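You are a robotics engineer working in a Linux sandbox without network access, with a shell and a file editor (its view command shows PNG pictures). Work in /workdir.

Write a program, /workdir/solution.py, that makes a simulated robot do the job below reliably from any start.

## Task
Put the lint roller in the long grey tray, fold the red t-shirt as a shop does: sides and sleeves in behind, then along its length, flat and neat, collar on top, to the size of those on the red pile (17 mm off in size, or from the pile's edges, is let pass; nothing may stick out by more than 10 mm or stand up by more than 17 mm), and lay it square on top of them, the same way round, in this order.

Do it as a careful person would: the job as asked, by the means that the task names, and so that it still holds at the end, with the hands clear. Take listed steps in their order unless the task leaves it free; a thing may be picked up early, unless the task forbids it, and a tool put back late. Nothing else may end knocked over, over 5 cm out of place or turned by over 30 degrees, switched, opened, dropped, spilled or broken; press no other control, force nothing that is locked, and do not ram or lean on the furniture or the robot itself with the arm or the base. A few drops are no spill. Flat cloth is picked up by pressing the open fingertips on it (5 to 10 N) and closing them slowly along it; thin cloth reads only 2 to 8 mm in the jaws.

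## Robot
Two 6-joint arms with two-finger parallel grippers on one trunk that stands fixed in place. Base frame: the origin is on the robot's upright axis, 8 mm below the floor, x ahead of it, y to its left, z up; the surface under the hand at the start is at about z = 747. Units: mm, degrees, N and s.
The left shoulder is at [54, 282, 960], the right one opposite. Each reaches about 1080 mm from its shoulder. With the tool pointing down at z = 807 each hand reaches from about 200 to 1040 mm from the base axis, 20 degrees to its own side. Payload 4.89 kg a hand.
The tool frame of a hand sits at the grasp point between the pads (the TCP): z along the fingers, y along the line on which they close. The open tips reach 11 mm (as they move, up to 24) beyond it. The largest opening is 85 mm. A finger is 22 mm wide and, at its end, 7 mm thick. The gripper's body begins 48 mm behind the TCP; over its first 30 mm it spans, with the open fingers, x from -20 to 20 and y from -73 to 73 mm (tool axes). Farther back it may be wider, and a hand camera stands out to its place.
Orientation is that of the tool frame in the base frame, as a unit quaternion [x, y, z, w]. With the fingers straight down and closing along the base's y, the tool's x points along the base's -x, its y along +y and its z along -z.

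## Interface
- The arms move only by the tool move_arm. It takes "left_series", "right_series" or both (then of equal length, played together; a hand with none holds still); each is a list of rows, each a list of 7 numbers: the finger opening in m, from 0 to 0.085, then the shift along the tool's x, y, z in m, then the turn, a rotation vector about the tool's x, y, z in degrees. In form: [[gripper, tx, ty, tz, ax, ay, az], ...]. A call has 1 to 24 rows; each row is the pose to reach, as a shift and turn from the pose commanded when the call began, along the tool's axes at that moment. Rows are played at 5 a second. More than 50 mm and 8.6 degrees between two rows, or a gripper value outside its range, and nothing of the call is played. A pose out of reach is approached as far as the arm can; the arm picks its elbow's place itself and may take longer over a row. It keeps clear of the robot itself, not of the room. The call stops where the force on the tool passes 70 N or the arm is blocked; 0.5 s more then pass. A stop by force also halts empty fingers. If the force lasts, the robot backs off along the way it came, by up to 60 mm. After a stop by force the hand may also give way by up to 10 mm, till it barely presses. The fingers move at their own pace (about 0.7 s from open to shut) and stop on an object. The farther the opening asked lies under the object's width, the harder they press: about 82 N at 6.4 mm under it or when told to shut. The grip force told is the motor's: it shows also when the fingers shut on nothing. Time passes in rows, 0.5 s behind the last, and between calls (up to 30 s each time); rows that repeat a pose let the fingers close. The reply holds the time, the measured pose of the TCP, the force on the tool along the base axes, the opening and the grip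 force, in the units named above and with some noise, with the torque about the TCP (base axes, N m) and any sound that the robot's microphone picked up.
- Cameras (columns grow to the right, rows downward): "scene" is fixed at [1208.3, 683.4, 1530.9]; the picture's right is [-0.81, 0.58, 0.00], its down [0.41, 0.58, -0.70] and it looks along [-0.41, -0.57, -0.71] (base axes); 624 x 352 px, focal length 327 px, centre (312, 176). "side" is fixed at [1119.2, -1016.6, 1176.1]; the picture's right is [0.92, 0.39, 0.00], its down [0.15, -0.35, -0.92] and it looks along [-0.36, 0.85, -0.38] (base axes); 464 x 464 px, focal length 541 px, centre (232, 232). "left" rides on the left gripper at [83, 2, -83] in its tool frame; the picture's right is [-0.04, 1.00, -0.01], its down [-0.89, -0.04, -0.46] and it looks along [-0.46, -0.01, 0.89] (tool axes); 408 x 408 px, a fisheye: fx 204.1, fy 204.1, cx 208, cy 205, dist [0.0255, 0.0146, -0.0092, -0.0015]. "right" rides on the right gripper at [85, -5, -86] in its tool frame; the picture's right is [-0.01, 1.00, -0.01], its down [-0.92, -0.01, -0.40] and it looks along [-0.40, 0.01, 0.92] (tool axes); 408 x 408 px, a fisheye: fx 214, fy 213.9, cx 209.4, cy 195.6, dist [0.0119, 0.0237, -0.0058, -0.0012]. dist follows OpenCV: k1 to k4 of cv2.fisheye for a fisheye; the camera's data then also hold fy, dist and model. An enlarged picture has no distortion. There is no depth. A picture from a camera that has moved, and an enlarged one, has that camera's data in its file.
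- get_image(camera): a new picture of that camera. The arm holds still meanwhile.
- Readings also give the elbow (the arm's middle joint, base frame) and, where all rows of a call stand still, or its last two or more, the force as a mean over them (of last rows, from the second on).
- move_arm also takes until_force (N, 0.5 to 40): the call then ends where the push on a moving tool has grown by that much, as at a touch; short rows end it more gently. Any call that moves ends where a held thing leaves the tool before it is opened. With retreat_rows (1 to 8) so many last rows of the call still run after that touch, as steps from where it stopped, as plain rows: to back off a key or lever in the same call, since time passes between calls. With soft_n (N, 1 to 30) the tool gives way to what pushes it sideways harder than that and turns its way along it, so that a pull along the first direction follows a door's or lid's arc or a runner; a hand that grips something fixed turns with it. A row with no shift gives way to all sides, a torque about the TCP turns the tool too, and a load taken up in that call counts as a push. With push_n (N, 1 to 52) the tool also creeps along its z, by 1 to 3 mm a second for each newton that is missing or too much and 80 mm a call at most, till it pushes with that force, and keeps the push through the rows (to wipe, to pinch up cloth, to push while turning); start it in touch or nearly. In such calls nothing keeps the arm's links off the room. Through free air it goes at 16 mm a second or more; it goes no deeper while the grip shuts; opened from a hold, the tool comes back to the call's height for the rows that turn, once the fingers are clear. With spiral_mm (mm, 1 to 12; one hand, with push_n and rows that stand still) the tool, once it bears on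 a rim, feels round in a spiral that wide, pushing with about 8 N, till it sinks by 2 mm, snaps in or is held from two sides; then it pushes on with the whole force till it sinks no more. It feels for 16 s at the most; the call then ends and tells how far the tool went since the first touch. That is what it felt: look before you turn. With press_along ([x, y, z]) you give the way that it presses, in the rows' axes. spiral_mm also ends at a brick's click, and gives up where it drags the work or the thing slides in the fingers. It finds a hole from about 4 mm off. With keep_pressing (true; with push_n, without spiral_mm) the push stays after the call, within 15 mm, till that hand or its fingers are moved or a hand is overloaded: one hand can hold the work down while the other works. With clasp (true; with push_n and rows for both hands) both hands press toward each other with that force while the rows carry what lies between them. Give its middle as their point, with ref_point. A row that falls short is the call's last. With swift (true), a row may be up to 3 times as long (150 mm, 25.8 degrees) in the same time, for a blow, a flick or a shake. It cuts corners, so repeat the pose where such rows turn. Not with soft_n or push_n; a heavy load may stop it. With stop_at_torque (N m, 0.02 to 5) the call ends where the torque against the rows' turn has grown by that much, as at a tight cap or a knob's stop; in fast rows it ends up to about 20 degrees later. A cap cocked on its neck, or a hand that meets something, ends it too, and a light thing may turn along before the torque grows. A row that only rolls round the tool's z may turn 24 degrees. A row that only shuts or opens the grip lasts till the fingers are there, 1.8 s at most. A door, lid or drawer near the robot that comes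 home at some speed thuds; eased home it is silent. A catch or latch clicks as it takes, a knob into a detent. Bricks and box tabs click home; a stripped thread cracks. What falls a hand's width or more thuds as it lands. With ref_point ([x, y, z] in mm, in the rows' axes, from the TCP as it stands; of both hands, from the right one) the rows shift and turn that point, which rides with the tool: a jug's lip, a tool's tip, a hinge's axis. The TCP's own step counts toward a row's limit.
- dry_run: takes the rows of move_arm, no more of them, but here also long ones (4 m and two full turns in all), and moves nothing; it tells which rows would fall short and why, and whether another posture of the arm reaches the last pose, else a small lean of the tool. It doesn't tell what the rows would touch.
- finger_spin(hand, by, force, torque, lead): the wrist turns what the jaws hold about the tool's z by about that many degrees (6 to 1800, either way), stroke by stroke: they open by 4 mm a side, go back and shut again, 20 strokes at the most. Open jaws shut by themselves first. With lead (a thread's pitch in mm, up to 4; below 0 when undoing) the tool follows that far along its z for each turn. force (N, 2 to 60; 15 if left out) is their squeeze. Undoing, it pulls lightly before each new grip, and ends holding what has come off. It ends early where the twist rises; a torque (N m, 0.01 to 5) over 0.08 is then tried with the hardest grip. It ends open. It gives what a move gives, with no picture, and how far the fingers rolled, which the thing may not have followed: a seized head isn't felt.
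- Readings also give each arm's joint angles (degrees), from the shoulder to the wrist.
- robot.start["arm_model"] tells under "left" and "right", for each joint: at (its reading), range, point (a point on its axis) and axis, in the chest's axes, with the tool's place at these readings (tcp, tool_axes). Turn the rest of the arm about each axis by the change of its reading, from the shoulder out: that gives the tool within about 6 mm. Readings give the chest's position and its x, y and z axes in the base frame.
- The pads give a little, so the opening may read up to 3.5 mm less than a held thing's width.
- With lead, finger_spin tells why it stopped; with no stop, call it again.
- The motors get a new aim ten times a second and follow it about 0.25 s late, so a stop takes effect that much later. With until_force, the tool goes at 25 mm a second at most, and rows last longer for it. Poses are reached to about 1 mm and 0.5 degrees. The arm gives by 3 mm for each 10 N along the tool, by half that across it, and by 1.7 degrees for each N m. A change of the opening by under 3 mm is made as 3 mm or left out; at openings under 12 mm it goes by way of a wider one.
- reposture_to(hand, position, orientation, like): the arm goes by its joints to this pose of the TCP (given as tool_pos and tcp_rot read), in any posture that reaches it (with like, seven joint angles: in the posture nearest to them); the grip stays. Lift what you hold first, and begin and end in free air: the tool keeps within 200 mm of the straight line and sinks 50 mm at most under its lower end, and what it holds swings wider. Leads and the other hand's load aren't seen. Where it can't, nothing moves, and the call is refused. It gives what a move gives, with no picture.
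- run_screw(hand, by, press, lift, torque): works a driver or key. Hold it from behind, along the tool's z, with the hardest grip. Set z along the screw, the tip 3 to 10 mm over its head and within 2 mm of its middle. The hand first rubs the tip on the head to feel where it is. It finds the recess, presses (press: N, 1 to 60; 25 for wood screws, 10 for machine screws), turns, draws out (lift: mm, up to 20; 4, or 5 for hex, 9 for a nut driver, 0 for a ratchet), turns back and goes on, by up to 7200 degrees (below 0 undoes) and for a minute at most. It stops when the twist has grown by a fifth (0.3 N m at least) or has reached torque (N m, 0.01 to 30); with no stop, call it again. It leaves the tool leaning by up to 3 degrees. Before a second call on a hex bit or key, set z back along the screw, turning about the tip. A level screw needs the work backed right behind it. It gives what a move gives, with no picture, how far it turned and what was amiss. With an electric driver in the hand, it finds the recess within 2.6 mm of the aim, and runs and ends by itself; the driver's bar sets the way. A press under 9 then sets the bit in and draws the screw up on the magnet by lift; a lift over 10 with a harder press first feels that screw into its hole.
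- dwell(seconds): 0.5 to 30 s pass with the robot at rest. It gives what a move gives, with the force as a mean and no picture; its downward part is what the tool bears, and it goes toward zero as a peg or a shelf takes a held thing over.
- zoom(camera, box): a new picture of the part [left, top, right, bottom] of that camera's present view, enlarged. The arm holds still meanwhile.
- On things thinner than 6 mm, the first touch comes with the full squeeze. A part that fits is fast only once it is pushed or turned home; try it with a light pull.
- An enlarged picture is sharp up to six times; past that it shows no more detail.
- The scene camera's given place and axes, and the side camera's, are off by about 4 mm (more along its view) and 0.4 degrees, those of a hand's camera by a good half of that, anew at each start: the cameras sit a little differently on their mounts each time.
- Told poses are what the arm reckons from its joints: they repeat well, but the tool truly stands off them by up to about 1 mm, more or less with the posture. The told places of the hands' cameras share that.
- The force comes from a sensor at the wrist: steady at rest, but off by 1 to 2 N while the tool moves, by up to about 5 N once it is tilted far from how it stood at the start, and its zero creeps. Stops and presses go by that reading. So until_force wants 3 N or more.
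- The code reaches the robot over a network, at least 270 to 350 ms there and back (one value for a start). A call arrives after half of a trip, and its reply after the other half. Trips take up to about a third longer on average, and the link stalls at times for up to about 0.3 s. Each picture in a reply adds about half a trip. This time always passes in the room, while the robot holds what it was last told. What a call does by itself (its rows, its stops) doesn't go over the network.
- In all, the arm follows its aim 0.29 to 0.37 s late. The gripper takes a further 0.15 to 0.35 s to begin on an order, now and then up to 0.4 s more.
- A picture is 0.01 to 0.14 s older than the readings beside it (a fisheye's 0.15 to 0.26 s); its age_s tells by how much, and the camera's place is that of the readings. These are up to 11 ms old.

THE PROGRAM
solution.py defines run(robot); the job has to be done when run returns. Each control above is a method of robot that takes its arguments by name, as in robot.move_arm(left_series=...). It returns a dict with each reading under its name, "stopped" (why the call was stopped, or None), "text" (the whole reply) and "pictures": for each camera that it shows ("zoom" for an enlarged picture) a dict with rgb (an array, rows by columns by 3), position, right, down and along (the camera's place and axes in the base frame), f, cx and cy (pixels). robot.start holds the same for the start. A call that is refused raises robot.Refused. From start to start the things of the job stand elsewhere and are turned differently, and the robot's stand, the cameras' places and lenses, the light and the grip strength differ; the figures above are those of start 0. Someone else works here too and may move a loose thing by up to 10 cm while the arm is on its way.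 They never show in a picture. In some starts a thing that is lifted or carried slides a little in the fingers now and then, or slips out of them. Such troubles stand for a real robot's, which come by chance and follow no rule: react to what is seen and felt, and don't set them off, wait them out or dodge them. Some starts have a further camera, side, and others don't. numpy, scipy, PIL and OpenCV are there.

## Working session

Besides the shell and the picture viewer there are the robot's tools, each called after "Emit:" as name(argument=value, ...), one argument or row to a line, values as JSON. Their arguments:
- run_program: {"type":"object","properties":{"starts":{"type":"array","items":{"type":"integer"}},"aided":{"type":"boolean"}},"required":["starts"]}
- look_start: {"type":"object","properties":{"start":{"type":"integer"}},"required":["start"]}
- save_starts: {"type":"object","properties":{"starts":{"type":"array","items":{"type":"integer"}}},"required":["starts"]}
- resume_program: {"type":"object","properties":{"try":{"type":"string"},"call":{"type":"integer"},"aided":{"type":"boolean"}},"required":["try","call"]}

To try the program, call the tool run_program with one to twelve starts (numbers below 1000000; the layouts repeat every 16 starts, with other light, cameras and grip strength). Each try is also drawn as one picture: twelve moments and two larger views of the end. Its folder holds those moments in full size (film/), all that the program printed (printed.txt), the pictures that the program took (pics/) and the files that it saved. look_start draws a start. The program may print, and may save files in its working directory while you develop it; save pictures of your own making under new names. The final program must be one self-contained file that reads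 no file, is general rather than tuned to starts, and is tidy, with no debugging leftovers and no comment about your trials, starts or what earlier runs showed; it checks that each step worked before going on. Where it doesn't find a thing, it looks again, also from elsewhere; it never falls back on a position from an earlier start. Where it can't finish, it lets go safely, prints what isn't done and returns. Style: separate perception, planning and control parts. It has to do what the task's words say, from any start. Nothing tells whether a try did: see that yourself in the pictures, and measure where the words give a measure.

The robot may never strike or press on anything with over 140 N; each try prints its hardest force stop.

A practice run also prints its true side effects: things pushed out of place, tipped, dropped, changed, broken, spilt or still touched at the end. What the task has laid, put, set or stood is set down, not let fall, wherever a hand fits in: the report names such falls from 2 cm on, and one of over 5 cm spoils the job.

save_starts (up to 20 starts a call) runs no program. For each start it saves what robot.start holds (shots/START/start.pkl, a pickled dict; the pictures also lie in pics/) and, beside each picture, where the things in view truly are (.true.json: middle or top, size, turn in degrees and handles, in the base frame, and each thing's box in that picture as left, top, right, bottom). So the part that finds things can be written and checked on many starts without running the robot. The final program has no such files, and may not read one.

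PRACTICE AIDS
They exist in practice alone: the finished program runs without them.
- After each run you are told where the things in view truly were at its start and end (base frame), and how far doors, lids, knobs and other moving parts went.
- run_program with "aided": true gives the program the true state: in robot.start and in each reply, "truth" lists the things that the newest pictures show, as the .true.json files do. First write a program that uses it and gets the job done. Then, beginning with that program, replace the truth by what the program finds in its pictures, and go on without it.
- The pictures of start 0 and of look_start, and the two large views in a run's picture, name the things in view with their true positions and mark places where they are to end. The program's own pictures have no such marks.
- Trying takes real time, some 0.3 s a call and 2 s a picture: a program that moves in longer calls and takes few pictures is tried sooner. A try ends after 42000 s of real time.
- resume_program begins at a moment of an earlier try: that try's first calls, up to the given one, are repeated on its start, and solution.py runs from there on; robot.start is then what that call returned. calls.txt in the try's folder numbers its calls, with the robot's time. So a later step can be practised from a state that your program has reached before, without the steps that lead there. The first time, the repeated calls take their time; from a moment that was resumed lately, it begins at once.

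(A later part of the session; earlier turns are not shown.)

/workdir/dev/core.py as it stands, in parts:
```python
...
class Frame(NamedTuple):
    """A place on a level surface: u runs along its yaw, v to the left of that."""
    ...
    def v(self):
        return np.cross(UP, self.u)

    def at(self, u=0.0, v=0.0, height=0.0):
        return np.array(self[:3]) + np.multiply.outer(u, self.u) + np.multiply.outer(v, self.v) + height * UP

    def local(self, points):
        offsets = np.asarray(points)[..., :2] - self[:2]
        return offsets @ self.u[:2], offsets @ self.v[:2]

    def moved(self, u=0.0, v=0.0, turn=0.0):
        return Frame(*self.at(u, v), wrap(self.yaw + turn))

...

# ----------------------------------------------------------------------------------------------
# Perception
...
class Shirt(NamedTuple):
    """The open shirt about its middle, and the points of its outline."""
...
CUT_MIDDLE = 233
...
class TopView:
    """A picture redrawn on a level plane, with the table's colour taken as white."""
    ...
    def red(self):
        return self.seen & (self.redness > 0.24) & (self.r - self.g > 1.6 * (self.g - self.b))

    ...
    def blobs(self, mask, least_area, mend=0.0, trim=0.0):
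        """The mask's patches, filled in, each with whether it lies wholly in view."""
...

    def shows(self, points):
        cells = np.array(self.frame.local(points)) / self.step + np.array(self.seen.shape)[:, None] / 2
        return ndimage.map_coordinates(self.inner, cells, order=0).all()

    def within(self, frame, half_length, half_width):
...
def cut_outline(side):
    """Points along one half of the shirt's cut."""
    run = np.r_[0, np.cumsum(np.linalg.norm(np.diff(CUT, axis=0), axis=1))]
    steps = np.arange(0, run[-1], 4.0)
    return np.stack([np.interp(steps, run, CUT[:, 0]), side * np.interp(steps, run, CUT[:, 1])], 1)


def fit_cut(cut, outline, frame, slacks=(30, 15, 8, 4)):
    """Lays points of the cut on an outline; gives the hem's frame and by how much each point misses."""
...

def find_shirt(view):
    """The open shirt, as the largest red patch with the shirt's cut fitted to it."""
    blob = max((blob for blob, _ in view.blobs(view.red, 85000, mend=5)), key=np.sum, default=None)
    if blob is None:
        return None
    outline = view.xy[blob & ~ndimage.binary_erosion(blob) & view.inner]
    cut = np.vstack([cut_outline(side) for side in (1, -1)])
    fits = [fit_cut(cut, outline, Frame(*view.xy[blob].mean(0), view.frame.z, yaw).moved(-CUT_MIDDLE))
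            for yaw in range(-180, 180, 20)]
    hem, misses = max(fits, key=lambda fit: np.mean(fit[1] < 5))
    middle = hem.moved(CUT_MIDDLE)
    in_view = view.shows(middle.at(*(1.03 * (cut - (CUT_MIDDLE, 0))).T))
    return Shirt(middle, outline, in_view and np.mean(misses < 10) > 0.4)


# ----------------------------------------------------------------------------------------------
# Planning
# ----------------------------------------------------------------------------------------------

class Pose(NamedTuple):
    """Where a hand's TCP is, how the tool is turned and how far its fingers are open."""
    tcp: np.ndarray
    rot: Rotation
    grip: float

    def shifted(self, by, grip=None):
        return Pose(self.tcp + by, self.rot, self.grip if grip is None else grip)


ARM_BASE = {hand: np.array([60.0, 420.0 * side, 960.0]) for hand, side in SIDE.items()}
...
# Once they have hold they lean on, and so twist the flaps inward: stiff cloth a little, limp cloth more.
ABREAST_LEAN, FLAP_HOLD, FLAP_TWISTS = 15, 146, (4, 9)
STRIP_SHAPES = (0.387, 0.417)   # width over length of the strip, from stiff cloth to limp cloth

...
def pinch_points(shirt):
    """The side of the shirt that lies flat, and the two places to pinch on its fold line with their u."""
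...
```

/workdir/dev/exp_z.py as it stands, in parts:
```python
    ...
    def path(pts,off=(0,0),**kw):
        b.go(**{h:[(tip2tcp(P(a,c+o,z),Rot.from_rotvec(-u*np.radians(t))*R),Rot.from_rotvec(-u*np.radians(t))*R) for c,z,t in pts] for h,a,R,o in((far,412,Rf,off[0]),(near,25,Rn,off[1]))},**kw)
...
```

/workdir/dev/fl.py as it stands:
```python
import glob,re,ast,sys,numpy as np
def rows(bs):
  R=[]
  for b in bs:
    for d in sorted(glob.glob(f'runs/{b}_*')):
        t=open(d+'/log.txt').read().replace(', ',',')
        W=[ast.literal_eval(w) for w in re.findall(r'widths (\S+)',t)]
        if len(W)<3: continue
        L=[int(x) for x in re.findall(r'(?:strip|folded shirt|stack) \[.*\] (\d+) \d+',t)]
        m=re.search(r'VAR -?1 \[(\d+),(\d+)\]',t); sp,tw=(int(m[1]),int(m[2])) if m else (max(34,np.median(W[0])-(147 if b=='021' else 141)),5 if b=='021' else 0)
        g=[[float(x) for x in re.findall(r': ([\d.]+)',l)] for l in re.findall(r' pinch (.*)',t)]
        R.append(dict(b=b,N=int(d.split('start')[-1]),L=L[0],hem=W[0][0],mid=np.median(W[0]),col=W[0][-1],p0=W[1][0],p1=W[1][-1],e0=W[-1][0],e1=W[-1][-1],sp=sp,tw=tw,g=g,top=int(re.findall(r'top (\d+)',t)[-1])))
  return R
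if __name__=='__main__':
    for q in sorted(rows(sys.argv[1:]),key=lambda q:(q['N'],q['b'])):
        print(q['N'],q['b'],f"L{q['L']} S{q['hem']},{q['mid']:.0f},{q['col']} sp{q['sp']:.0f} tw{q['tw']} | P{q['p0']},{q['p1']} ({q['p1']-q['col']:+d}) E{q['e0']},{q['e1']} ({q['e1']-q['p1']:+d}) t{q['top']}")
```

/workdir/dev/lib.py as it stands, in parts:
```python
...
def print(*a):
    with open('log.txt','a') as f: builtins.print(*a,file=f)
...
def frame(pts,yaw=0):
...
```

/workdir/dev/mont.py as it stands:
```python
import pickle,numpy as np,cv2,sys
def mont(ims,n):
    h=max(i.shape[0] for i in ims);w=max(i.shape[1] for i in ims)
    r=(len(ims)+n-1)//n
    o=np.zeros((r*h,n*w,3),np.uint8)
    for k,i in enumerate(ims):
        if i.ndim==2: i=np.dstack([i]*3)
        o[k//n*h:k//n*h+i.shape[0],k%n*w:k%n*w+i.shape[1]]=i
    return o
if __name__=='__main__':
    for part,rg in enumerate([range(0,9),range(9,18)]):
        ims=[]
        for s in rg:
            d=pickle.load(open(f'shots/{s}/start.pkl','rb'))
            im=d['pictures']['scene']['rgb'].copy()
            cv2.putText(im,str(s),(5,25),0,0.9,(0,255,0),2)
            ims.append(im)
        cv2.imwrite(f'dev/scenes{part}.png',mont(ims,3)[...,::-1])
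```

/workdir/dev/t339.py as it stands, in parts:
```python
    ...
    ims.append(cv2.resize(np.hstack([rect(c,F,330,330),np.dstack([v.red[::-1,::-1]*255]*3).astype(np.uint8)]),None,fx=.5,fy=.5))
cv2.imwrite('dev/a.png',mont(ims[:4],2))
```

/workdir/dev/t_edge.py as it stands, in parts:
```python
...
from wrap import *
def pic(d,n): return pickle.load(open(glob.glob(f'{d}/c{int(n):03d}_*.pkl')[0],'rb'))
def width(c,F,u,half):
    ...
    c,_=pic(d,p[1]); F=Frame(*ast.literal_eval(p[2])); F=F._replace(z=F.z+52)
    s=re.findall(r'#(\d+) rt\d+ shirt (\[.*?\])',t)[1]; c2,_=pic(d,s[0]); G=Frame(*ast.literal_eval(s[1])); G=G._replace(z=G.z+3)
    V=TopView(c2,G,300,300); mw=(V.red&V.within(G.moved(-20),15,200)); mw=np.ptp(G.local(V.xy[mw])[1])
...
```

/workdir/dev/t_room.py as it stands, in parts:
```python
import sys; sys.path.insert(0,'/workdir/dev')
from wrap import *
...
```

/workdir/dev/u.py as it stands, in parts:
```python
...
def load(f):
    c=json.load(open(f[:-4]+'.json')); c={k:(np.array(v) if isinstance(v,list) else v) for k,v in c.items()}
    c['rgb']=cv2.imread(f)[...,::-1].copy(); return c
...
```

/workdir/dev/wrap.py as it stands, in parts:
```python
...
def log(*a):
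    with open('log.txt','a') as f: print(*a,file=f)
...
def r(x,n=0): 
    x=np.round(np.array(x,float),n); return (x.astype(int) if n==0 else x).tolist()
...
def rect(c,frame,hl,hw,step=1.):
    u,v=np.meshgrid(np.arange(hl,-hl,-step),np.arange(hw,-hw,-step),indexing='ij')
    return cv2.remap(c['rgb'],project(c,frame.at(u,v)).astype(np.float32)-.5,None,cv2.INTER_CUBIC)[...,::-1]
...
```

Emit:
run_program(
  starts=[362,335,348,364,294,298,290,313,363,339,351,305],
  aided=true,
)

```text
start 362: the program ran to its end; ended at 285 s after 115 calls; force stops 0; side effects: none; picture: runs/027_start362/film.png
truly, at the start (base frame, mm): lint roller middle [798.0, 410.0, 758.0], turned -66.0 degrees; roller tray top [866.0, -378.0, 740.0], turned -98.0 degrees; red t-shirt middle [776.0, 45.0, 739.0], its own corners (two of the hem, then the upper outer ends) [[641.0, 146.0, 754.0], [533.0, -102.0, 738.0], [874.0, -213.0, 739.0], [902.0, 290.0, 738.0]], the middle of its top edge [977.0, 33.0, 738.0], 100% lying open; folded red t-shirt middle [610.0, -330.0, 788.0], turned -92.0 degrees; folded red t-shirt middle [611.0, -327.0, 767.0], turned -91.0 degrees; folded red t-shirt middle [617.0, -335.0, 746.0], turned -94.0 degrees; long grey tray middle [866.0, -378.0, 749.0], turned -98.0 degrees
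truly, at the end (base frame, mm): lint roller middle [861.0, -382.0, 761.0], turned 173.0 degrees; roller tray top [866.0, -378.0, 740.0], turned -98.0 degrees; red t-shirt middle [601.0, -327.0, 811.0], its own corners (two of the hem, then the upper outer ends) [[699.0, -307.0, 809.0], [699.0, -331.0, 809.0], [641.0, -264.0, 812.0], [658.0, -359.0, 814.0]], the middle of its top edge [714.0, -342.0, 807.0], 28% lying open; folded red t-shirt middle [610.0, -330.0, 788.0], turned -92.0 degrees; folded red t-shirt middle [611.0, -327.0, 767.0], turned -91.0 degrees; folded red t-shirt middle [617.0, -335.0, 746.0], turned -94.0 degrees

start 335: the program ran to its end; ended at 230 s after 99 calls; force stops 0; side effects: none; picture: runs/027_start335/film.png
truly, at the start (base frame, mm): lint roller middle [733.0, 326.0, 769.0], turned 88.0 degrees; roller tray top [893.0, -474.0, 751.0], turned -95.0 degrees; red t-shirt middle [786.0, -39.0, 750.0], its own corners (two of the hem, then the upper outer ends) [[555.0, 125.0, 749.0], [559.0, -209.0, 749.0], [912.0, -277.0, 749.0], [906.0, 201.0, 749.0]], the middle of its top edge [979.0, -21.0, 749.0], 100% lying open; folded red t-shirt middle [617.0, -436.0, 799.0], turned -100.0 degrees; folded red t-shirt middle [615.0, -439.0, 778.0], turned -99.0 degrees; folded red t-shirt middle [620.0, -448.0, 757.0], turned -102.0 degrees
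truly, at the end (base frame, mm): lint roller middle [894.0, -461.0, 773.0], turned -6.0 degrees; roller tray top [892.0, -473.0, 751.0], turned -95.0 degrees; red t-shirt middle [606.0, -433.0, 822.0], its own corners (two of the hem, then the upper outer ends) [[707.0, -434.0, 823.0], [701.0, -460.0, 821.0], [654.0, -383.0, 823.0], [640.0, -491.0, 822.0]], the middle of its top edge [712.0, -459.0, 820.0], 27% lying open; folded red t-shirt middle [616.0, -435.0, 799.0], turned -100.0 degrees; folded red t-shirt middle [614.0, -438.0, 778.0], turned -99.0 degrees; folded red t-shirt middle [619.0, -447.0, 757.0], turned -102.0 degrees

start 348: the program ran to its end; ended at 241 s after 98 calls; force stops 0; side effects: none; picture: runs/027_start348/film.png
truly, at the start (base frame, mm): lint roller middle [671.0, 373.0, 765.0], turned 26.0 degrees; roller tray top [898.0, -414.0, 747.0], turned -110.0 degrees; red t-shirt middle [763.0, 28.0, 746.0], its own corners (two of the hem, then the upper outer ends) [[518.0, 169.0, 745.0], [552.0, -163.0, 745.0], [910.0, -200.0, 745.0], [860.0, 280.0, 745.0]], the middle of its top edge [952.0, 61.0, 745.0], 100% lying open; folded red t-shirt middle [648.0, -343.0, 795.0], turned -95.0 degrees; folded red t-shirt middle [646.0, -347.0, 774.0], turned -94.0 degrees; folded red t-shirt middle [652.0, -355.0, 753.0], turned -96.0 degrees; child shirts carton middle [1070.0, 418.0, 847.0], turned -87.0 degrees
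truly, at the end (base frame, mm): lint roller middle [898.0, -409.0, 768.0], turned -20.0 degrees; roller tray top [898.0, -414.0, 747.0], turned -110.0 degrees; red t-shirt middle [636.0, -344.0, 817.0], its own corners (two of the hem, then the upper outer ends) [[735.0, -333.0, 815.0], [730.0, -350.0, 817.0], [699.0, -298.0, 818.0], [659.0, -418.0, 825.0]], the middle of its top edge [748.0, -335.0, 812.0], 27% lying open; folded red t-shirt middle [645.0, -343.0, 795.0], turned -95.0 degrees; folded red t-shirt middle [643.0, -346.0, 774.0], turned -94.0 degrees; folded red t-shirt middle [649.0, -354.0, 753.0], turned -96.0 degrees

start 364: the program ran to its end; ended at 227 s after 97 calls; force stops 0; side effects: none; picture: runs/027_start364/film.png
truly, at the start (base frame, mm): lint roller middle [671.0, 373.0, 765.0], turned 26.0 degrees; roller tray top [898.0, -414.0, 747.0], turned -110.0 degrees; red t-shirt middle [763.0, 28.0, 746.0], its own corners (two of the hem, then the upper outer ends) [[518.0, 169.0, 745.0], [552.0, -163.0, 745.0], [910.0, -200.0, 745.0], [860.0, 280.0, 745.0]], the middle of its top edge [952.0, 61.0, 745.0], 100% lying open; folded red t-shirt middle [648.0, -343.0, 795.0], turned -95.0 degrees; folded red t-shirt middle [646.0, -347.0, 774.0], turned -94.0 degrees; folded red t-shirt middle [652.0, -355.0, 753.0], turned -96.0 degrees; long grey tray middle [898.0, -414.0, 755.0], turned -110.0 degrees
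truly, at the end (base frame, mm): lint roller middle [900.0, -412.0, 768.0], turned -19.0 degrees; roller tray top [898.0, -414.0, 747.0], turned -110.0 degrees; red t-shirt middle [644.0, -343.0, 818.0], its own corners (two of the hem, then the upper outer ends) [[738.0, -326.0, 817.0], [751.0, -374.0, 812.0], [688.0, -290.0, 820.0], [700.0, -369.0, 817.0]], the middle of its top edge [755.0, -361.0, 813.0], 28% lying open; folded red t-shirt middle [648.0, -343.0, 795.0], turned -95.0 degrees; folded red t-shirt middle [646.0, -347.0, 774.0], turned -94.0 degrees; folded red t-shirt middle [652.0, -355.0, 753.0], turned -96.0 degrees

start 294: the program ran to its end; ended at 37 s after 17 calls; force stops 0; side effects: tee roller is still touched; picture: runs/027_start294/film.png
truly, at the start (base frame, mm): lint roller middle [723.0, 353.0, 754.0], turned -93.0 degrees; roller tray top [872.0, -389.0, 737.0], turned -68.0 degrees; red t-shirt middle [752.0, 50.0, 737.0], its own corners (two of the hem, then the upper outer ends) [[513.0, 192.0, 735.0], [539.0, -139.0, 735.0], [853.0, -97.0, 748.0], [852.0, 304.0, 736.0]], the middle of its top edge [956.0, 57.0, 735.0], 96% lying open; folded red t-shirt middle [646.0, -310.0, 785.0], turned -93.0 degrees; folded red t-shirt middle [644.0, -312.0, 764.0], turned -91.0 degrees; folded red t-shirt middle [650.0, -320.0, 743.0], turned -94.0 degrees
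truly, at the end (base frame, mm): lint roller middle [723.0, 352.0, 801.0], turned -93.0 degrees; roller tray top [872.0, -389.0, 737.0], turned -68.0 degrees; red t-shirt middle [752.0, 50.0, 737.0], its own corners (two of the hem, then the upper outer ends) [[513.0, 192.0, 735.0], [539.0, -139.0, 735.0], [853.0, -97.0, 748.0], [852.0, 304.0, 736.0]], the middle of its top edge [956.0, 57.0, 735.0], 96% lying open; child shirts carton middle [1053.0, 470.0, 836.0], turned -91.0 degrees; folded red t-shirt middle [646.0, -310.0, 785.0], turned -93.0 degrees; folded red t-shirt middle [644.0, -312.0, 764.0], turned -91.0 degrees; folded red t-shirt middle [650.0, -320.0, 743.0], turned -94.0 degrees
EXC

start 298: the program ran to its end; ended at 232 s after 98 calls; force stops 0; side effects: none; picture: runs/027_start298/film.png
truly, at the start (base frame, mm): lint roller middle [798.0, 410.0, 758.0], turned -66.0 degrees; roller tray top [866.0, -378.0, 740.0], turned -98.0 degrees; red t-shirt middle [776.0, 45.0, 739.0], its own corners (two of the hem, then the upper outer ends) [[641.0, 146.0, 754.0], [533.0, -102.0, 738.0], [874.0, -213.0, 739.0], [902.0, 290.0, 738.0]], the middle of its top edge [977.0, 33.0, 738.0], 100% lying open; folded red t-shirt middle [610.0, -330.0, 788.0], turned -92.0 degrees; folded red t-shirt middle [611.0, -327.0, 767.0], turned -91.0 degrees; folded red t-shirt middle [617.0, -335.0, 746.0], turned -94.0 degrees; long grey tray middle [866.0, -378.0, 749.0], turned -98.0 degrees
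truly, at the end (base frame, mm): lint roller middle [866.0, -380.0, 761.0], turned 172.0 degrees; roller tray top [866.0, -377.0, 740.0], turned -98.0 degrees; red t-shirt middle [607.0, -329.0, 810.0], its own corners (two of the hem, then the upper outer ends) [[698.0, -328.0, 808.0], [698.0, -332.0, 810.0], [647.0, -275.0, 812.0], [670.0, -368.0, 816.0]], the middle of its top edge [716.0, -343.0, 801.0], 28% lying open; folded red t-shirt middle [609.0, -330.0, 788.0], turned -92.0 degrees; folded red t-shirt middle [610.0, -327.0, 767.0], turned -91.0 degrees; folded red t-shirt middle [616.0, -334.0, 746.0], turned -94.0 degrees

start 290: the program ran to its end; ended at 226 s after 100 calls; force stops 0; side effects: none; picture: runs/027_start290/film.png
truly, at the start (base frame, mm): lint roller middle [849.0, 359.0, 757.0], turned 35.0 degrees; roller tray top [836.0, -448.0, 740.0], turned -103.0 degrees; red t-shirt middle [733.0, -27.0, 738.0], its own corners (two of the hem, then the upper outer ends) [[503.0, 142.0, 738.0], [500.0, -191.0, 738.0], [845.0, -281.0, 739.0], [850.0, 224.0, 739.0]], the middle of its top edge [936.0, -29.0, 737.0], 100% lying open; folded red t-shirt middle [559.0, -439.0, 788.0], turned -92.0 degrees; folded red t-shirt middle [561.0, -436.0, 767.0], turned -91.0 degrees; folded red t-shirt middle [567.0, -444.0, 746.0], turned -93.0 degrees; long grey tray middle [836.0, -448.0, 748.0], turned -103.0 degrees
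truly, at the end (base frame, mm): lint roller middle [838.0, -442.0, 761.0], turned -14.0 degrees; roller tray top [836.0, -449.0, 740.0], turned -103.0 degrees; red t-shirt middle [548.0, -440.0, 810.0], its own corners (two of the hem, then the upper outer ends) [[637.0, -421.0, 814.0], [639.0, -454.0, 809.0], [602.0, -387.0, 808.0], [590.0, -504.0, 811.0]], the middle of its top edge [664.0, -434.0, 800.0], 28% lying open; folded red t-shirt middle [556.0, -438.0, 788.0], turned -91.0 degrees; folded red t-shirt middle [561.0, -436.0, 767.0], turned -91.0 degrees; folded red t-shirt middle [567.0, -444.0, 746.0], turned -93.0 degrees

start 313: the program ran to its end; ended at 235 s after 98 calls; force stops 0; side effects: none; picture: runs/027_start313/film.png
truly, at the start (base frame, mm): lint roller middle [704.0, 385.0, 760.0], turned 137.0 degrees; roller tray top [848.0, -425.0, 742.0], turned -103.0 degrees; red t-shirt middle [766.0, -12.0, 742.0], its own corners (two of the hem, then the upper outer ends) [[719.0, 66.0, 757.0], [524.0, -167.0, 743.0], [870.0, -264.0, 741.0], [877.0, 241.0, 741.0]], the middle of its top edge [961.0, -12.0, 740.0], 94% lying open; folded red t-shirt middle [583.0, -360.0, 790.0], turned -93.0 degrees; folded red t-shirt middle [584.0, -358.0, 769.0], turned -91.0 degrees; folded red t-shirt middle [589.0, -365.0, 748.0], turned -94.0 degrees; long grey tray middle [848.0, -425.0, 751.0], turned -103.0 degrees
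truly, at the end (base frame, mm): lint roller middle [852.0, -425.0, 764.0], turned -13.0 degrees; roller tray top [848.0, -425.0, 742.0], turned -103.0 degrees; red t-shirt middle [580.0, -358.0, 812.0], its own corners (two of the hem, then the upper outer ends) [[677.0, -346.0, 809.0], [677.0, -400.0, 809.0], [617.0, -299.0, 814.0], [619.0, -387.0, 810.0]], the middle of its top edge [687.0, -360.0, 803.0], 27% lying open; folded red t-shirt middle [581.0, -360.0, 790.0], turned -92.0 degrees; folded red t-shirt middle [582.0, -358.0, 769.0], turned -91.0 degrees; folded red t-shirt middle [588.0, -366.0, 748.0], turned -94.0 degrees

start 363: the program ran to its end; ended at 284 s after 117 calls; force stops 0; side effects: none; picture: runs/027_start363/film.png
truly, at the start (base frame, mm): lint roller middle [897.0, 307.0, 763.0], turned -114.0 degrees; roller tray top [939.0, -487.0, 746.0], turned -108.0 degrees; red t-shirt middle [789.0, -55.0, 744.0], its own corners (two of the hem, then the upper outer ends) [[550.0, 101.0, 744.0], [565.0, -231.0, 744.0], [915.0, -302.0, 745.0], [892.0, 202.0, 745.0]], the middle of its top edge [992.0, -46.0, 744.0], 100% lying open; folded red t-shirt middle [659.0, -476.0, 794.0], turned -99.0 degrees; folded red t-shirt middle [658.0, -481.0, 773.0], turned -97.0 degrees; folded red t-shirt middle [663.0, -489.0, 752.0], turned -100.0 degrees
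truly, at the end (base frame, mm): lint roller middle [936.0, -491.0, 767.0], turned 162.0 degrees; roller tray top [939.0, -487.0, 746.0], turned -108.0 degrees; red t-shirt middle [646.0, -478.0, 816.0], its own corners (two of the hem, then the upper outer ends) [[735.0, -475.0, 813.0], [733.0, -492.0, 812.0], [715.0, -442.0, 819.0], [683.0, -541.0, 821.0]], the middle of its top edge [751.0, -492.0, 806.0], 27% lying open; folded red t-shirt middle [659.0, -476.0, 794.0], turned -99.0 degrees; folded red t-shirt middle [657.0, -481.0, 773.0], turned -97.0 degrees; folded red t-shirt middle [662.0, -489.0, 752.0], turned -100.0 degrees

start 339: the program ran to its end; ended at 229 s after 99 calls; force stops 0; side effects: none; picture: runs/027_start339/film.png
truly, at the start (base frame, mm): lint roller middle [599.0, 416.0, 753.0], turned -118.0 degrees; roller tray top [866.0, -334.0, 735.0], turned -97.0 degrees; red t-shirt middle [766.0, 94.0, 734.0], its own corners (two of the hem, then the upper outer ends) [[512.0, 225.0, 733.0], [682.0, 47.0, 737.0], [907.0, -146.0, 733.0], [844.0, 354.0, 733.0]], the middle of its top edge [963.0, 115.0, 733.0], 98% lying open; folded red t-shirt middle [660.0, -309.0, 783.0], turned -82.0 degrees; folded red t-shirt middle [661.0, -304.0, 762.0], turned -80.0 degrees; folded red t-shirt middle [668.0, -311.0, 741.0], turned -83.0 degrees; long grey tray middle [866.0, -334.0, 743.0], turned -97.0 degrees
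truly, at the end (base frame, mm): lint roller middle [855.0, -333.0, 757.0], turned 173.0 degrees; roller tray top [866.0, -334.0, 735.0], turned -97.0 degrees; red t-shirt middle [651.0, -309.0, 805.0], its own corners (two of the hem, then the upper outer ends) [[754.0, -281.0, 803.0], [751.0, -295.0, 802.0], [686.0, -243.0, 804.0], [688.0, -372.0, 810.0]], the middle of its top edge [760.0, -286.0, 804.0], 26% lying open; folded red t-shirt middle [660.0, -309.0, 783.0], turned -82.0 degrees; folded red t-shirt middle [661.0, -304.0, 762.0], turned -80.0 degrees; folded red t-shirt middle [668.0, -311.0, 741.0], turned -83.0 degrees

start 351: the program ran to its end; ended at 226 s after 98 calls; force stops 0; side effects: none; picture: runs/027_start351/film.png
truly, at the start (base frame, mm): lint roller middle [733.0, 326.0, 769.0], turned 88.0 degrees; roller tray top [893.0, -474.0, 751.0], turned -95.0 degrees; red t-shirt middle [786.0, -39.0, 750.0], its own corners (two of the hem, then the upper outer ends) [[555.0, 125.0, 749.0], [559.0, -209.0, 749.0], [912.0, -277.0, 749.0], [906.0, 201.0, 749.0]], the middle of its top edge [979.0, -21.0, 749.0], 100% lying open; folded red t-shirt middle [617.0, -436.0, 799.0], turned -100.0 degrees; folded red t-shirt middle [615.0, -439.0, 778.0], turned -99.0 degrees; folded red t-shirt middle [620.0, -448.0, 757.0], turned -102.0 degrees; long grey tray middle [893.0, -474.0, 760.0], turned -95.0 degrees
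truly, at the end (base frame, mm): lint roller middle [893.0, -464.0, 773.0], turned -5.0 degrees; roller tray top [893.0, -474.0, 751.0], turned -95.0 degrees; red t-shirt middle [606.0, -428.0, 822.0], its own corners (two of the hem, then the upper outer ends) [[705.0, -443.0, 816.0], [679.0, -456.0, 824.0], [649.0, -357.0, 825.0], [632.0, -478.0, 819.0]], the middle of its top edge [722.0, -432.0, 819.0], 26% lying open; folded red t-shirt middle [617.0, -436.0, 799.0], turned -100.0 degrees; folded red t-shirt middle [615.0, -439.0, 778.0], turned -99.0 degrees; folded red t-shirt middle [620.0, -448.0, 757.0], turned -102.0 degrees

start 305: the program ran to its end; ended at 232 s after 101 calls; force stops 0; side effects: none; picture: runs/027_start305/film.png
truly, at the start (base frame, mm): lint roller middle [579.0, 355.0, 758.0], turned -37.0 degrees; roller tray top [939.0, -402.0, 740.0], turned -91.0 degrees; red t-shirt middle [759.0, 0.0, 739.0], its own corners (two of the hem, then the upper outer ends) [[502.0, 122.0, 738.0], [561.0, -205.0, 739.0], [917.0, -228.0, 739.0], [827.0, 268.0, 739.0]], the middle of its top edge [959.0, 36.0, 738.0], 100% lying open; folded red t-shirt middle [675.0, -421.0, 788.0], turned -80.0 degrees; folded red t-shirt middle [676.0, -416.0, 767.0], turned -79.0 degrees; folded red t-shirt middle [683.0, -422.0, 746.0], turned -82.0 degrees
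truly, at the end (base frame, mm): lint roller middle [938.0, -402.0, 762.0], turned 179.0 degrees; roller tray top [939.0, -402.0, 740.0], turned -91.0 degrees; red t-shirt middle [663.0, -423.0, 811.0], its own corners (two of the hem, then the upper outer ends) [[768.0, -377.0, 812.0], [765.0, -423.0, 810.0], [691.0, -361.0, 808.0], [705.0, -479.0, 813.0]], the middle of its top edge [769.0, -396.0, 813.0], 26% lying open; folded red t-shirt middle [672.0, -421.0, 788.0], turned -80.0 degrees; folded red t-shirt middle [672.0, -416.0, 767.0], turned -79.0 degrees; folded red t-shirt middle [680.0, -423.0, 746.0], turned -82.0 degrees
```

```bash
cd /workdir && cut -c1-200 runs/027_start294/log.txt | grep -v "^    "; tail -3 runs/027_start294/moves.txt; python dev/fl.py 027; for d in runs/027_*; do python - $d <<'E'
import sys,re,ast
t=open(sys.argv[1]+'/log.txt').read().replace(', ',',')
if 'LAID' in t:
    side=int(re.search(r'VAR (-?1)',t)[1]); o=[ast.literal_eval(re.search(k+r' own (\S+)',t)[1]) for k in('OUT','LAID')]
    i,k=(1,2) if side>0 else (0,3); W=ast.literal_eval(re.search(r'widths (\S+)',t)[1])
    print(sys.argv[1][-3:],'hem',[side*q[i][1] for q in o],'up',side*o[1][1-i][1],'slv',[(side*q[k][1],q[k][2]) for q in o],'W',W[0],W[len(W)//2],W[-1])
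E
done; cat > dev/t_flap.py <<'E'
import sys,glob,pickle; sys.path.insert(0,'/workdir/dev')
from wrap import *
from mont import mont
ims=[]
for f in sorted(glob.glob(f'runs/{sys.argv[1]}_*/flap.pkl')):
    cs,st,side=pickle.load(open(f,'rb'))
    im=np.hstack([rect(c,st.moved(200),250,150,1.6) for c in cs]).copy(); cv2.putText(im,f[14:17],(2,14),0,.5,(255,0,0),1); ims.append(im)
cv2.imwrite('dev/a.png',mont(ims,4))
E
python dev/t_flap.py 027
```

```text
[12] #5 rt14 shirt [744.5, 32.6, 740.0, -145.1] true [752.0, 50.0, 737.0] None
[16] #7 rt19 tray [870.4, -391.4, 740.0, -68.0] 252 94 true [872.0, -389.0, 745.0] -68.0
[22] #10 rt23 lint roller [720.8, 352.2, 740.0, -3.2] 189 22 true [723.0, 353.0, 754.0] -93.0
Traceback (most recent call last):
  File "/workdir/dev/wrap.py", line 76, in run
  File "solution.py", line 18, in run
  File "/workdir/dev/core.py", line 940, in stow_roller
  File "/workdir/dev/core.py", line 982, in lay_roller
  File "/workdir/dev/core.py", line 521, in roll_pose
  File "/workdir/dev/core.py", line 497, in leaning_to_reach
core.Trouble: the left hand cannot reach [ 944. -102.  786.]

15 [33] rt29 l:[747.3, 350.8, 759.3] g68.5 F[0.2, -0.3, -0.5]  
16 [36] rt31 l:[747.3, 350.8, 759.6] g40.6 F[-0.1, -0.6, 1.1]  
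17 [37] rt33 l:[746.9, 351.0, 806.7] g40.6 F[0.3, -0.1, -0.9]  
290 027 L437 S187,174,168 sp34 tw7 | P170,180 (+12) E166,186 (+6) t29
298 027 L434 S184,180,171 sp35 tw12 | P169,183 (+12) E170,194 (+11) t29
305 027 L439 S170,170,168 sp34 tw5 | P168,176 (+8) E172,193 (+17) t31
313 027 L434 S185,174,166 sp34 tw7 | P169,175 (+9) E173,190 (+15) t28
335 027 L435 S187,180,170 sp34 tw11 | P172,171 (+1) E170,186 (+15) t28
339 027 L439 S175,174,167 sp34 tw6 | P171,173 (+6) E170,182 (+9) t27
348 027 L435 S177,170,166 sp34 tw5 | P166,178 (+12) E167,184 (+6) t32
351 027 L444 S178,177,168 sp34 tw7 | P175,172 (+4) E174,187 (+15) t30
362 027 L441 S181,181,177 sp35 tw10 | P177,187 (+10) E178,198 (+11) t28
363 027 L436 S171,169,167 sp34 tw4 | P162,179 (+12) E158,191 (+12) t32
364 027 L436 S183,185,184 sp39 tw13 | P184,191 (+7) E184,204 (+13) t30
290 hem [-23, -15] up 80 slv [(66, 3), (70, -1)] W 187 174 168
298 hem [-34, -25] up 27 slv [(45, -1), (62, -2)] W 184 180 171
305 hem [-27, -9] up 36 slv [(65, 3), (74, -2)] W 170 173 168
313 hem [-43, -30] up 41 slv [(27, -2), (34, -2)] W 185 173 166
335 hem [-30, -26] up 31 slv [(50, -1), (61, -2)] W 187 180 170
339 hem [-21, -8] up 27 slv [(62, 2), (75, -1)] W 175 174 167
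348 hem [-32, -14] up 28 slv [(48, 3), (68, -2)] W 177 170 166
351 hem [-35, -25] up 17 slv [(8, -1), (22, -1)] W 178 180 168
362 hem [-40, -34] up 13 slv [(39, 0), (51, -1)] W 181 184 177
363 hem [-23, -4] up 24 slv [(59, 2), (73, 0)] W 171 167 167
364 hem [-43, -31] up 25 slv [(20, -1), (45, -1)] W 183 187 184Traceback (most recent call last):
  File "<stdin>", line 4, in <module>
TypeError: 'NoneType' object is not subscriptable
```

View /workdir/dev/a.png

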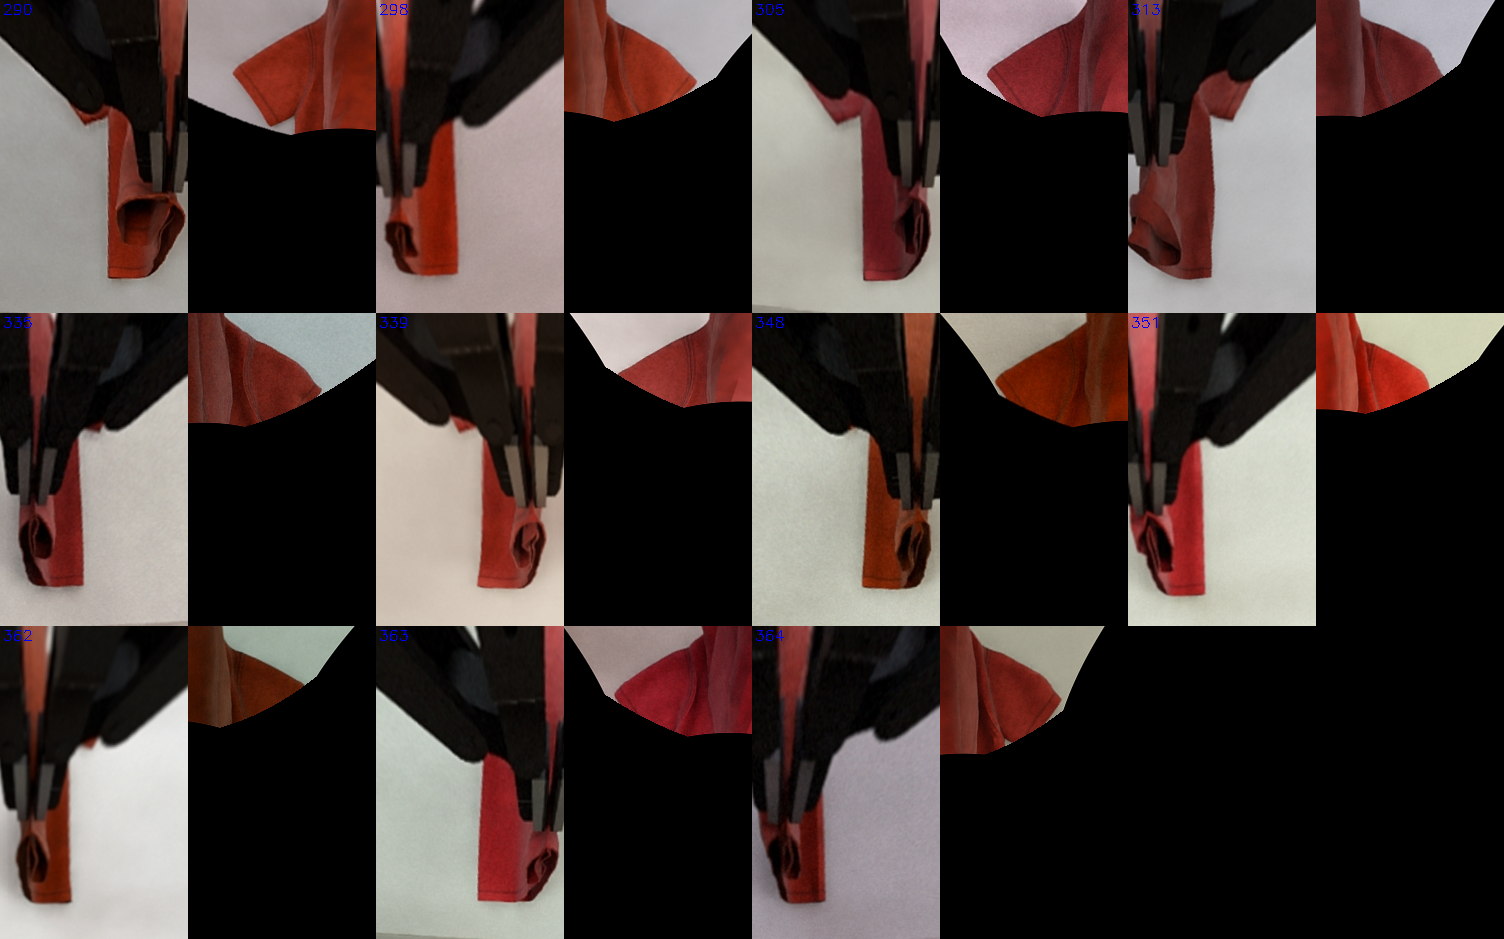

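```bash
cd /workdir; python dev/e.py 027 | cut -c1-220 | sed 's/ |.* t/ t/'; cp dev/a.png dev/b.png; cat > dev/t294.py <<'E'
import sys,glob,pickle; sys.path.insert(0,'/workdir/dev')
from wrap import *
c,T=pickle.load(open(glob.glob('runs/027_start294/c005*')[0],'rb'))
F=Frame(750,40,743); v=TopView(c,F,330,330); s=find_shirt(v)
cut=np.vstack([cut_outline(k) for k in (1,-1)])
for yaw in (-160,-140,0,20):
    h,m=fit_cut(cut,s.outline,Frame(750,45,743,yaw).moved(-CUT_MIDDLE)); print(r(h),np.mean(m<5),np.mean(m<10))
h,m=fit_cut(cut,s.outline,Frame(750,45,743,0).moved(-CUT_MIDDLE))
a=rect(c,F,330,330).copy(); U,V=F.local(h.at(*cut.T))
for u,w in zip(U,V): cv2.circle(a,(int(330-w),int(330-u)),1,(255,0,0),-1)
im=cv2.resize(np.hstack([a,np.dstack([v.red[::-1,::-1]*255]*3).astype(np.uint8)]),None,fx=.6,fy=.6)
b=cv2.imread('dev/b.png'); b=cv2.resize(b,None,fx=.85,fy=.85); o=np.zeros((b.shape[0]+im.shape[0],b.shape[1],3),np.uint8); o[:len(b)]=b; o[len(b):,:im.shape[1]]=im; cv2.imwrite('dev/a.png',o)
E
python dev/t294.py
```

```text
290 t29 hem[81,18][83,-15] nk[108,6] [[98,94],[-110,78],[-102,-89],[104,-95]]
294 !ft hand cannot reach [ 944. -102.  786.]
298 t29 hem[89,5][89,1] nk[107,-9] [[98,100],[-91,88],[-95,-85],[100,-96]]
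305 t31 hem[102,27][91,-18] nk[100,8] [[88,97],[-103,82],[-106,-80],[91,-92]]
313 t28 hem[95,17][97,-37] nk[106,4] [[98,99],[-96,86],[-99,-85],[103,-85]]
335 t28 hem[89,17][88,-10] nk[99,-7] [[-106,81],[-106,-85],[90,-96],[93,91]]
339 t27 hem[97,15][92,1] nk[102,9] [[92,90],[-109,75],[-100,-83],[97,-85]]
348 t32 hem[89,18][85,0] nk[102,17] [[-114,72],[-102,-86],[104,-83],[92,93]]
351 t30 hem[88,8][65,-9] nk[103,22] [[88,105],[-103,88],[-110,-79],[103,-67]]
362 t28 hem[88,26][89,2] nk[104,-8] [[79,106],[-106,87],[-105,-78],[103,-87]]
363 t32 hem[75,13][76,-4] nk[93,-1] [[-116,69],[-105,-85],[93,-99],[90,88]]
364 t30 hem[88,25][105,-22] nk[108,-9] [[-99,89],[-100,-89],[104,-94],[83,105]]
[937, 137, 743, -156] 0.20412844036697247 0.3577981651376147
[936, 165, 743, -145] 0.30504587155963303 0.45871559633027525
[531, 17, 743, 5] 0.4197247706422018 0.48853211009174313
[520, 7, 743, 12] 0.27522935779816515 0.44954128440366975
```

View /workdir/dev/a.png

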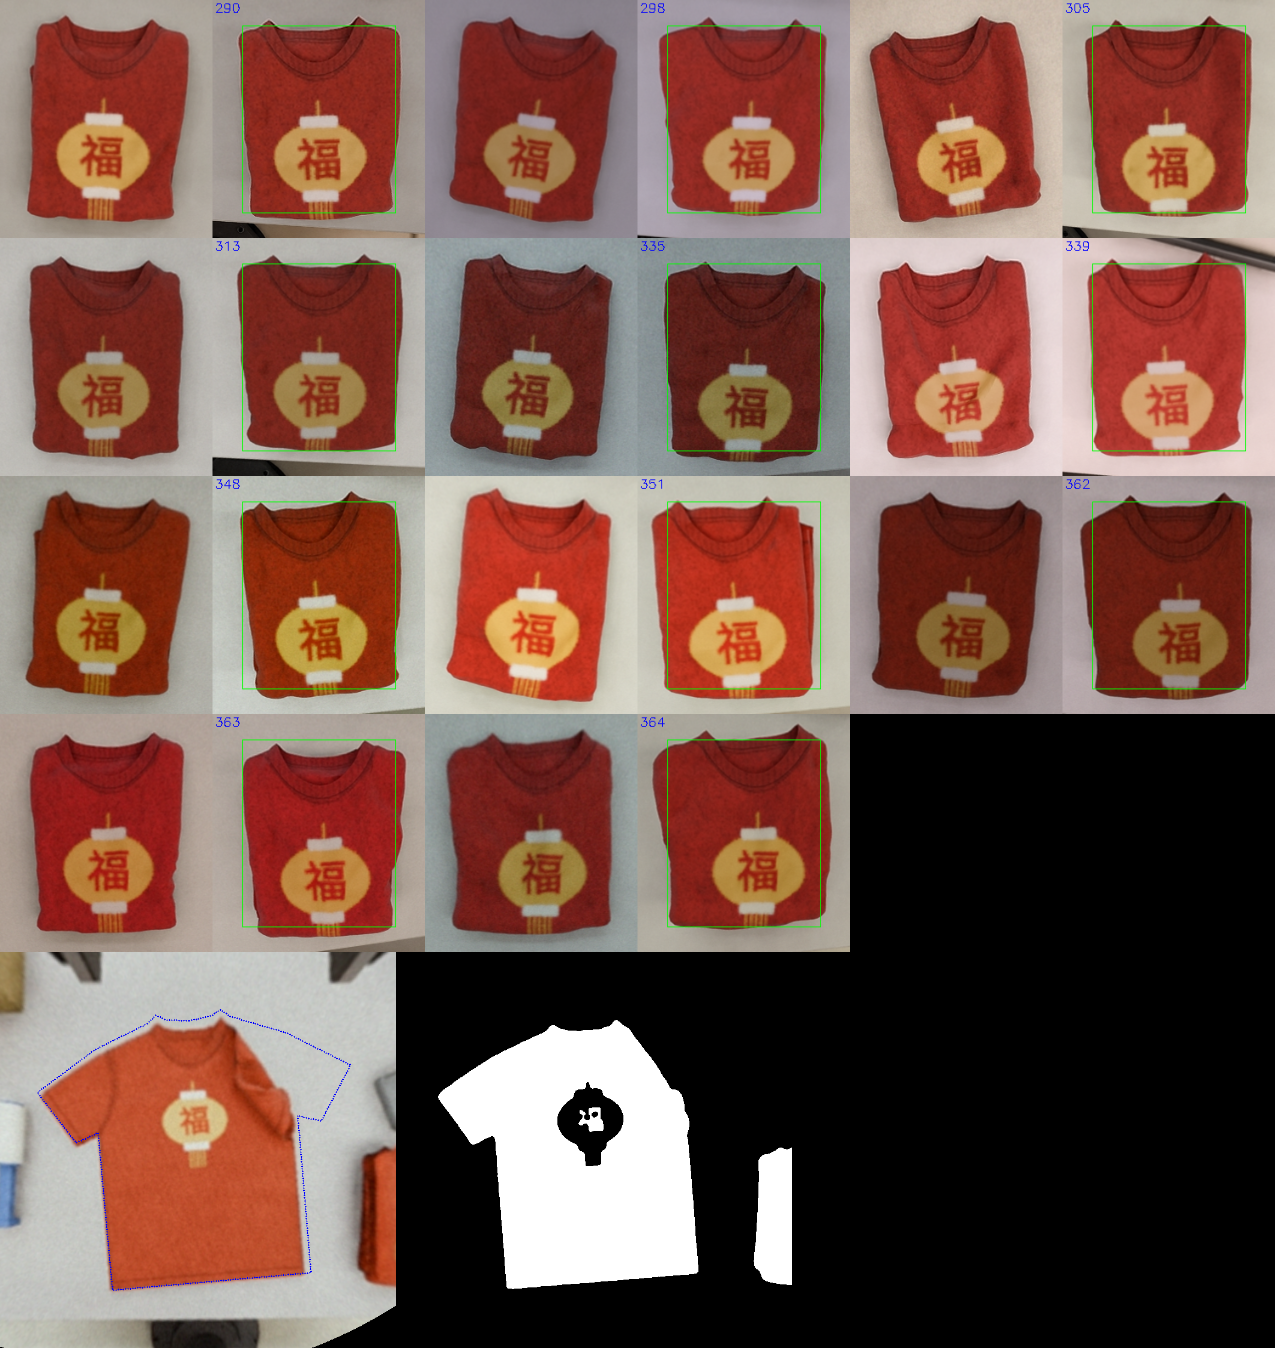

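```bash
cd /workdir && python - <<'E'
s=open('dev/core.py').read()
s=s.replace('''    def shows(self, points):
        cells = np.array(self.frame.local(points)) / self.step + np.array(self.seen.shape)[:, None] / 2
        return ndimage.map_coordinates(self.inner, cells, order=0).all()
''','''    def covers(self, mask, points):
        """For each point, whether it lies on the mask."""
        cells = np.array(self.frame.local(points)) / self.step + np.array(mask.shape)[:, None] / 2
        return ndimage.map_coordinates(mask, cells, order=0)
''')
a=s.index('def find_shirt'); b=s.index('# ------',a)
s=s[:a]+'''def find_shirt(view):
    """The open shirt, as the largest red patch with the shirt's cut fitted to it."""
    def likeness(fit):
        """Much of the cut lies on the outline, and no cloth lies outside it."""
        places = np.transpose(fit[0].local(outline[::8]))
        return np.mean(fit[1] < 10) - 2 * np.mean([cv2.pointPolygonTest(polygon, at, True) < -15 for at in places])

    blob = max((blob for blob, _ in view.blobs(view.red, 85000, mend=5)), key=np.sum, default=None)
    if blob is None:
        return None
    outline = view.xy[blob & ~ndimage.binary_erosion(blob) & view.inner]
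    cut = np.vstack([cut_outline(side)[::side] for side in (1, -1)])
    polygon, centre = cut.astype(np.float32), view.xy[blob].mean(0)
    best = max((fit_cut(cut, outline, Frame(*centre, view.frame.z, yaw).moved(-CUT_MIDDLE), (40, 25, 18, 14))
                for yaw in range(-180, 180, 15)), key=likeness)
    middle = best[0].moved(CUT_MIDDLE)
    in_view = view.covers(view.inner, middle.at(*(1.02 * (cut - (CUT_MIDDLE, 0))).T)).all()
    return Shirt(middle, outline, in_view and likeness(best) > 0.35)


def find_flap_edge(camera, strip, side):
    """How far across the strip's place the lower flap's edge lies while the shirt still hangs, or None."""
    view = TopView(camera, strip.moved(120), 60, 75)
    edges = np.where(view.red, side * strip.local(view.xy)[1], -75).max(1)
    low, edge, high = np.percentile(edges, [20, 50, 80])
    return edge if high - low < 15 and abs(edge) < 70 else None


'''+s[b:]
s=s.replace("15, 146, (4, 9)","15, 146, (5, 13)").replace("(0.387, 0.417)","(0.387, 0.420)")
open('dev/core.py','w').write(s)
E
cat > dev/t_shirt.py <<'E'
"""shirt fit on all recorded close views, with scale errors"""
import sys,glob,pickle,re,ast,time; sys.path.insert(0,'/workdir/dev')
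from wrap import *
from multiprocessing import Pool
cv2.setNumThreads(1)
def one(d):
    t=open(d+'/log.txt').read(); N=int(d.split('start')[-1]); o=[]
    L=re.findall(r'#(\d+) rt\d+ shirt (\[.*?\])',t)
    if not L: return o
    n,S=L[-1]; S=ast.literal_eval(S); c,T=pickle.load(open(glob.glob(d+f'/c{int(n):03d}_*')[0],'rb'))
    for dz in (-12,0,12):
        t0=time.process_time(); sh=find_shirt(TopView(c,Frame(S[0]+dz,S[1]-dz,S[2]+3+dz),330,330)); dt=time.process_time()-t0
        hem=sh.frame.moved(-CUT_MIDDLE); cut=np.vstack([cut_outline(k)[::k] for k in (1,-1)])
        lk=np.mean(cKDTree(sh.outline).query(hem.at(*cut.T)[:,:2])[0]<10)-2*np.mean([cv2.pointPolygonTest(cut.astype(np.float32),a,True)<-15 for a in np.transpose(hem.local(sh.outline[::8]))])
        side,pin=pinch_points(sh)
        o.append((N%16,N,dz,sh.frame.yaw,lk,sh.whole,side,*pin[0][0][:2],*pin[1][0][:2],pin[0][1],dt))
    return o
if __name__=='__main__':
    R=np.array([q for o in Pool(4).map(one,[d for b in sys.argv[1:] for d in sorted(glob.glob(f'runs/{b}_*'))]) for q in o])
    for L in range(16):
        a=R[R[:,0]==L]; z=a[(a[:,2]==0)&(a[:,5]>0)]
        print(L,len(a)//3,'yaw',r([a[:,3].min(),a[:,3].max()],1),'like',r(a[:,4].min(),2),'whole',r(a[:,5].mean(),2),'side',r(z[:,6].mean(),2),'ptp',r(np.ptp(z[:,7:12],axis=0)))
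    print(R[:,-1].max())
E
python dev/t_shirt.py 016 017 019 021 022 023 025 027
python - <<'E'
import sys,glob,pickle,re,ast,json; sys.path.insert(0,'/workdir/dev')
from wrap import *
R=[]
for f in sorted(glob.glob('runs/027_*/flap.pkl')):
    cs,st,side=pickle.load(open(f,'rb')); t=open(f[:-8]+'log.txt').read().replace(', ',','); W=ast.literal_eval(re.search(r'widths (\S+)',t)[1])
    R.append((find_flap_edge(cs[0],st,side),W[0],np.median(W),W[-1],int(f[14:17])))
R=np.array(sorted(R)); print(r(R))
for k in (1,2,3): p=np.polyfit(R[:,0]+30,R[:,k],1); print(r(p,2),r(R[:,k].std(),1),r((R[:,k]-np.polyval(p,R[:,0]+30)).std(),1))
T=json.load(open(sorted(glob.glob('shots/0/pics/*scene.true.json'))[0])); T=T if isinstance(T,list) else T.get('things',T)
for t in T: print(t['name'],{k:v for k,v in t.items() if 'size' in k})
E
```

```text
0 5 yaw [1.0, 1.7] like 0.72 whole 0.93 side 1.0 ptp [3, 4, 5, 7, 0]
1 4 yaw [10.2, 10.5] like 0.79 whole 1.0 side 1.0 ptp [8, 1, 5, 2, 0]
2 6 yaw [-0.9, 1.1] like 0.58 whole 1.0 side 1.0 ptp [3, 4, 6, 8, 0]
3 4 yaw [7.1, 7.4] like 0.58 whole 1.0 side 1.0 ptp [5, 2, 4, 5, 0]
4 4 yaw [-3.0, -2.7] like 0.99 whole 1.0 side 1.0 ptp [3, 12, 4, 12, 0]
5 4 yaw [-0.9, -0.4] like 0.68 whole 1.0 side 1.0 ptp [5, 4, 3, 4, 0]
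6 7 yaw [2.3, 5.9] like 0.42 whole 0.86 side 1.0 ptp [7, 9, 5, 16, 0]
7 3 yaw [1.6, 2.1] like 0.79 whole 0.89 side 1.0 ptp [3, 4, 3, 6, 0]
8 9 yaw [7.6, 14.3] like 0.46 whole 0.81 side -1.0 ptp [6, 10, 5, 11, 0]
9 7 yaw [-1.6, -0.6] like 0.63 whole 1.0 side -1.0 ptp [5, 6, 4, 7, 0]
10 7 yaw [-4.0, -3.0] like 0.57 whole 1.0 side -1.0 ptp [3, 7, 8, 10, 0]
11 6 yaw [1.9, 2.9] like 0.78 whole 1.0 side 1.0 ptp [10, 5, 7, 5, 0]
12 13 yaw [0.8, 10.1] like 0.53 whole 1.0 side -0.54 ptp [25, 182, 20, 136, 0]
13 5 yaw [3.7, 5.5] like 0.68 whole 1.0 side 1.0 ptp [9, 5, 5, 4, 0]
14 3 yaw [-0.1, 0.3] like 0.79 whole 1.0 side 1.0 ptp [4, 7, 3, 7, 0]
15 8 yaw [-2.1, 5.3] like 0.52 whole 1.0 side -1.0 ptp [6, 6, 6, 4, 0]
0.45649048200000003
[[-42, 181, 181, 177, 362], [-37, 183, 185, 184, 364], [-33, 177, 170, 166, 348], [-31, 178, 177, 168, 351], [-28, 170, 170, 168, 305], [-24, 187, 174, 168, 290], [-23, 184, 180, 171, 298], [-21, 187, 180, 170, 335], [-20, 175, 174, 167, 339], [-15, 185, 174, 166, 313], [-15, 171, 169, 167, 363]]
[-0.01, 179.87] 5.8 5.8
[-0.28, 176.97] 5.0 4.4
[-0.41, 171.73] 5.3 4.0
lint roller {'size': [46.0, 222.0, 46.0]}
roller tray {'size': [256.0, 90.0]}
red t-shirt {}
folded red t-shirt {'size': [189.0, 229.0, 21.0]}
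folded red t-shirt {'size': [189.0, 229.0, 21.0]}
folded red t-shirt {'size': [189.0, 229.0, 21.0]}
```

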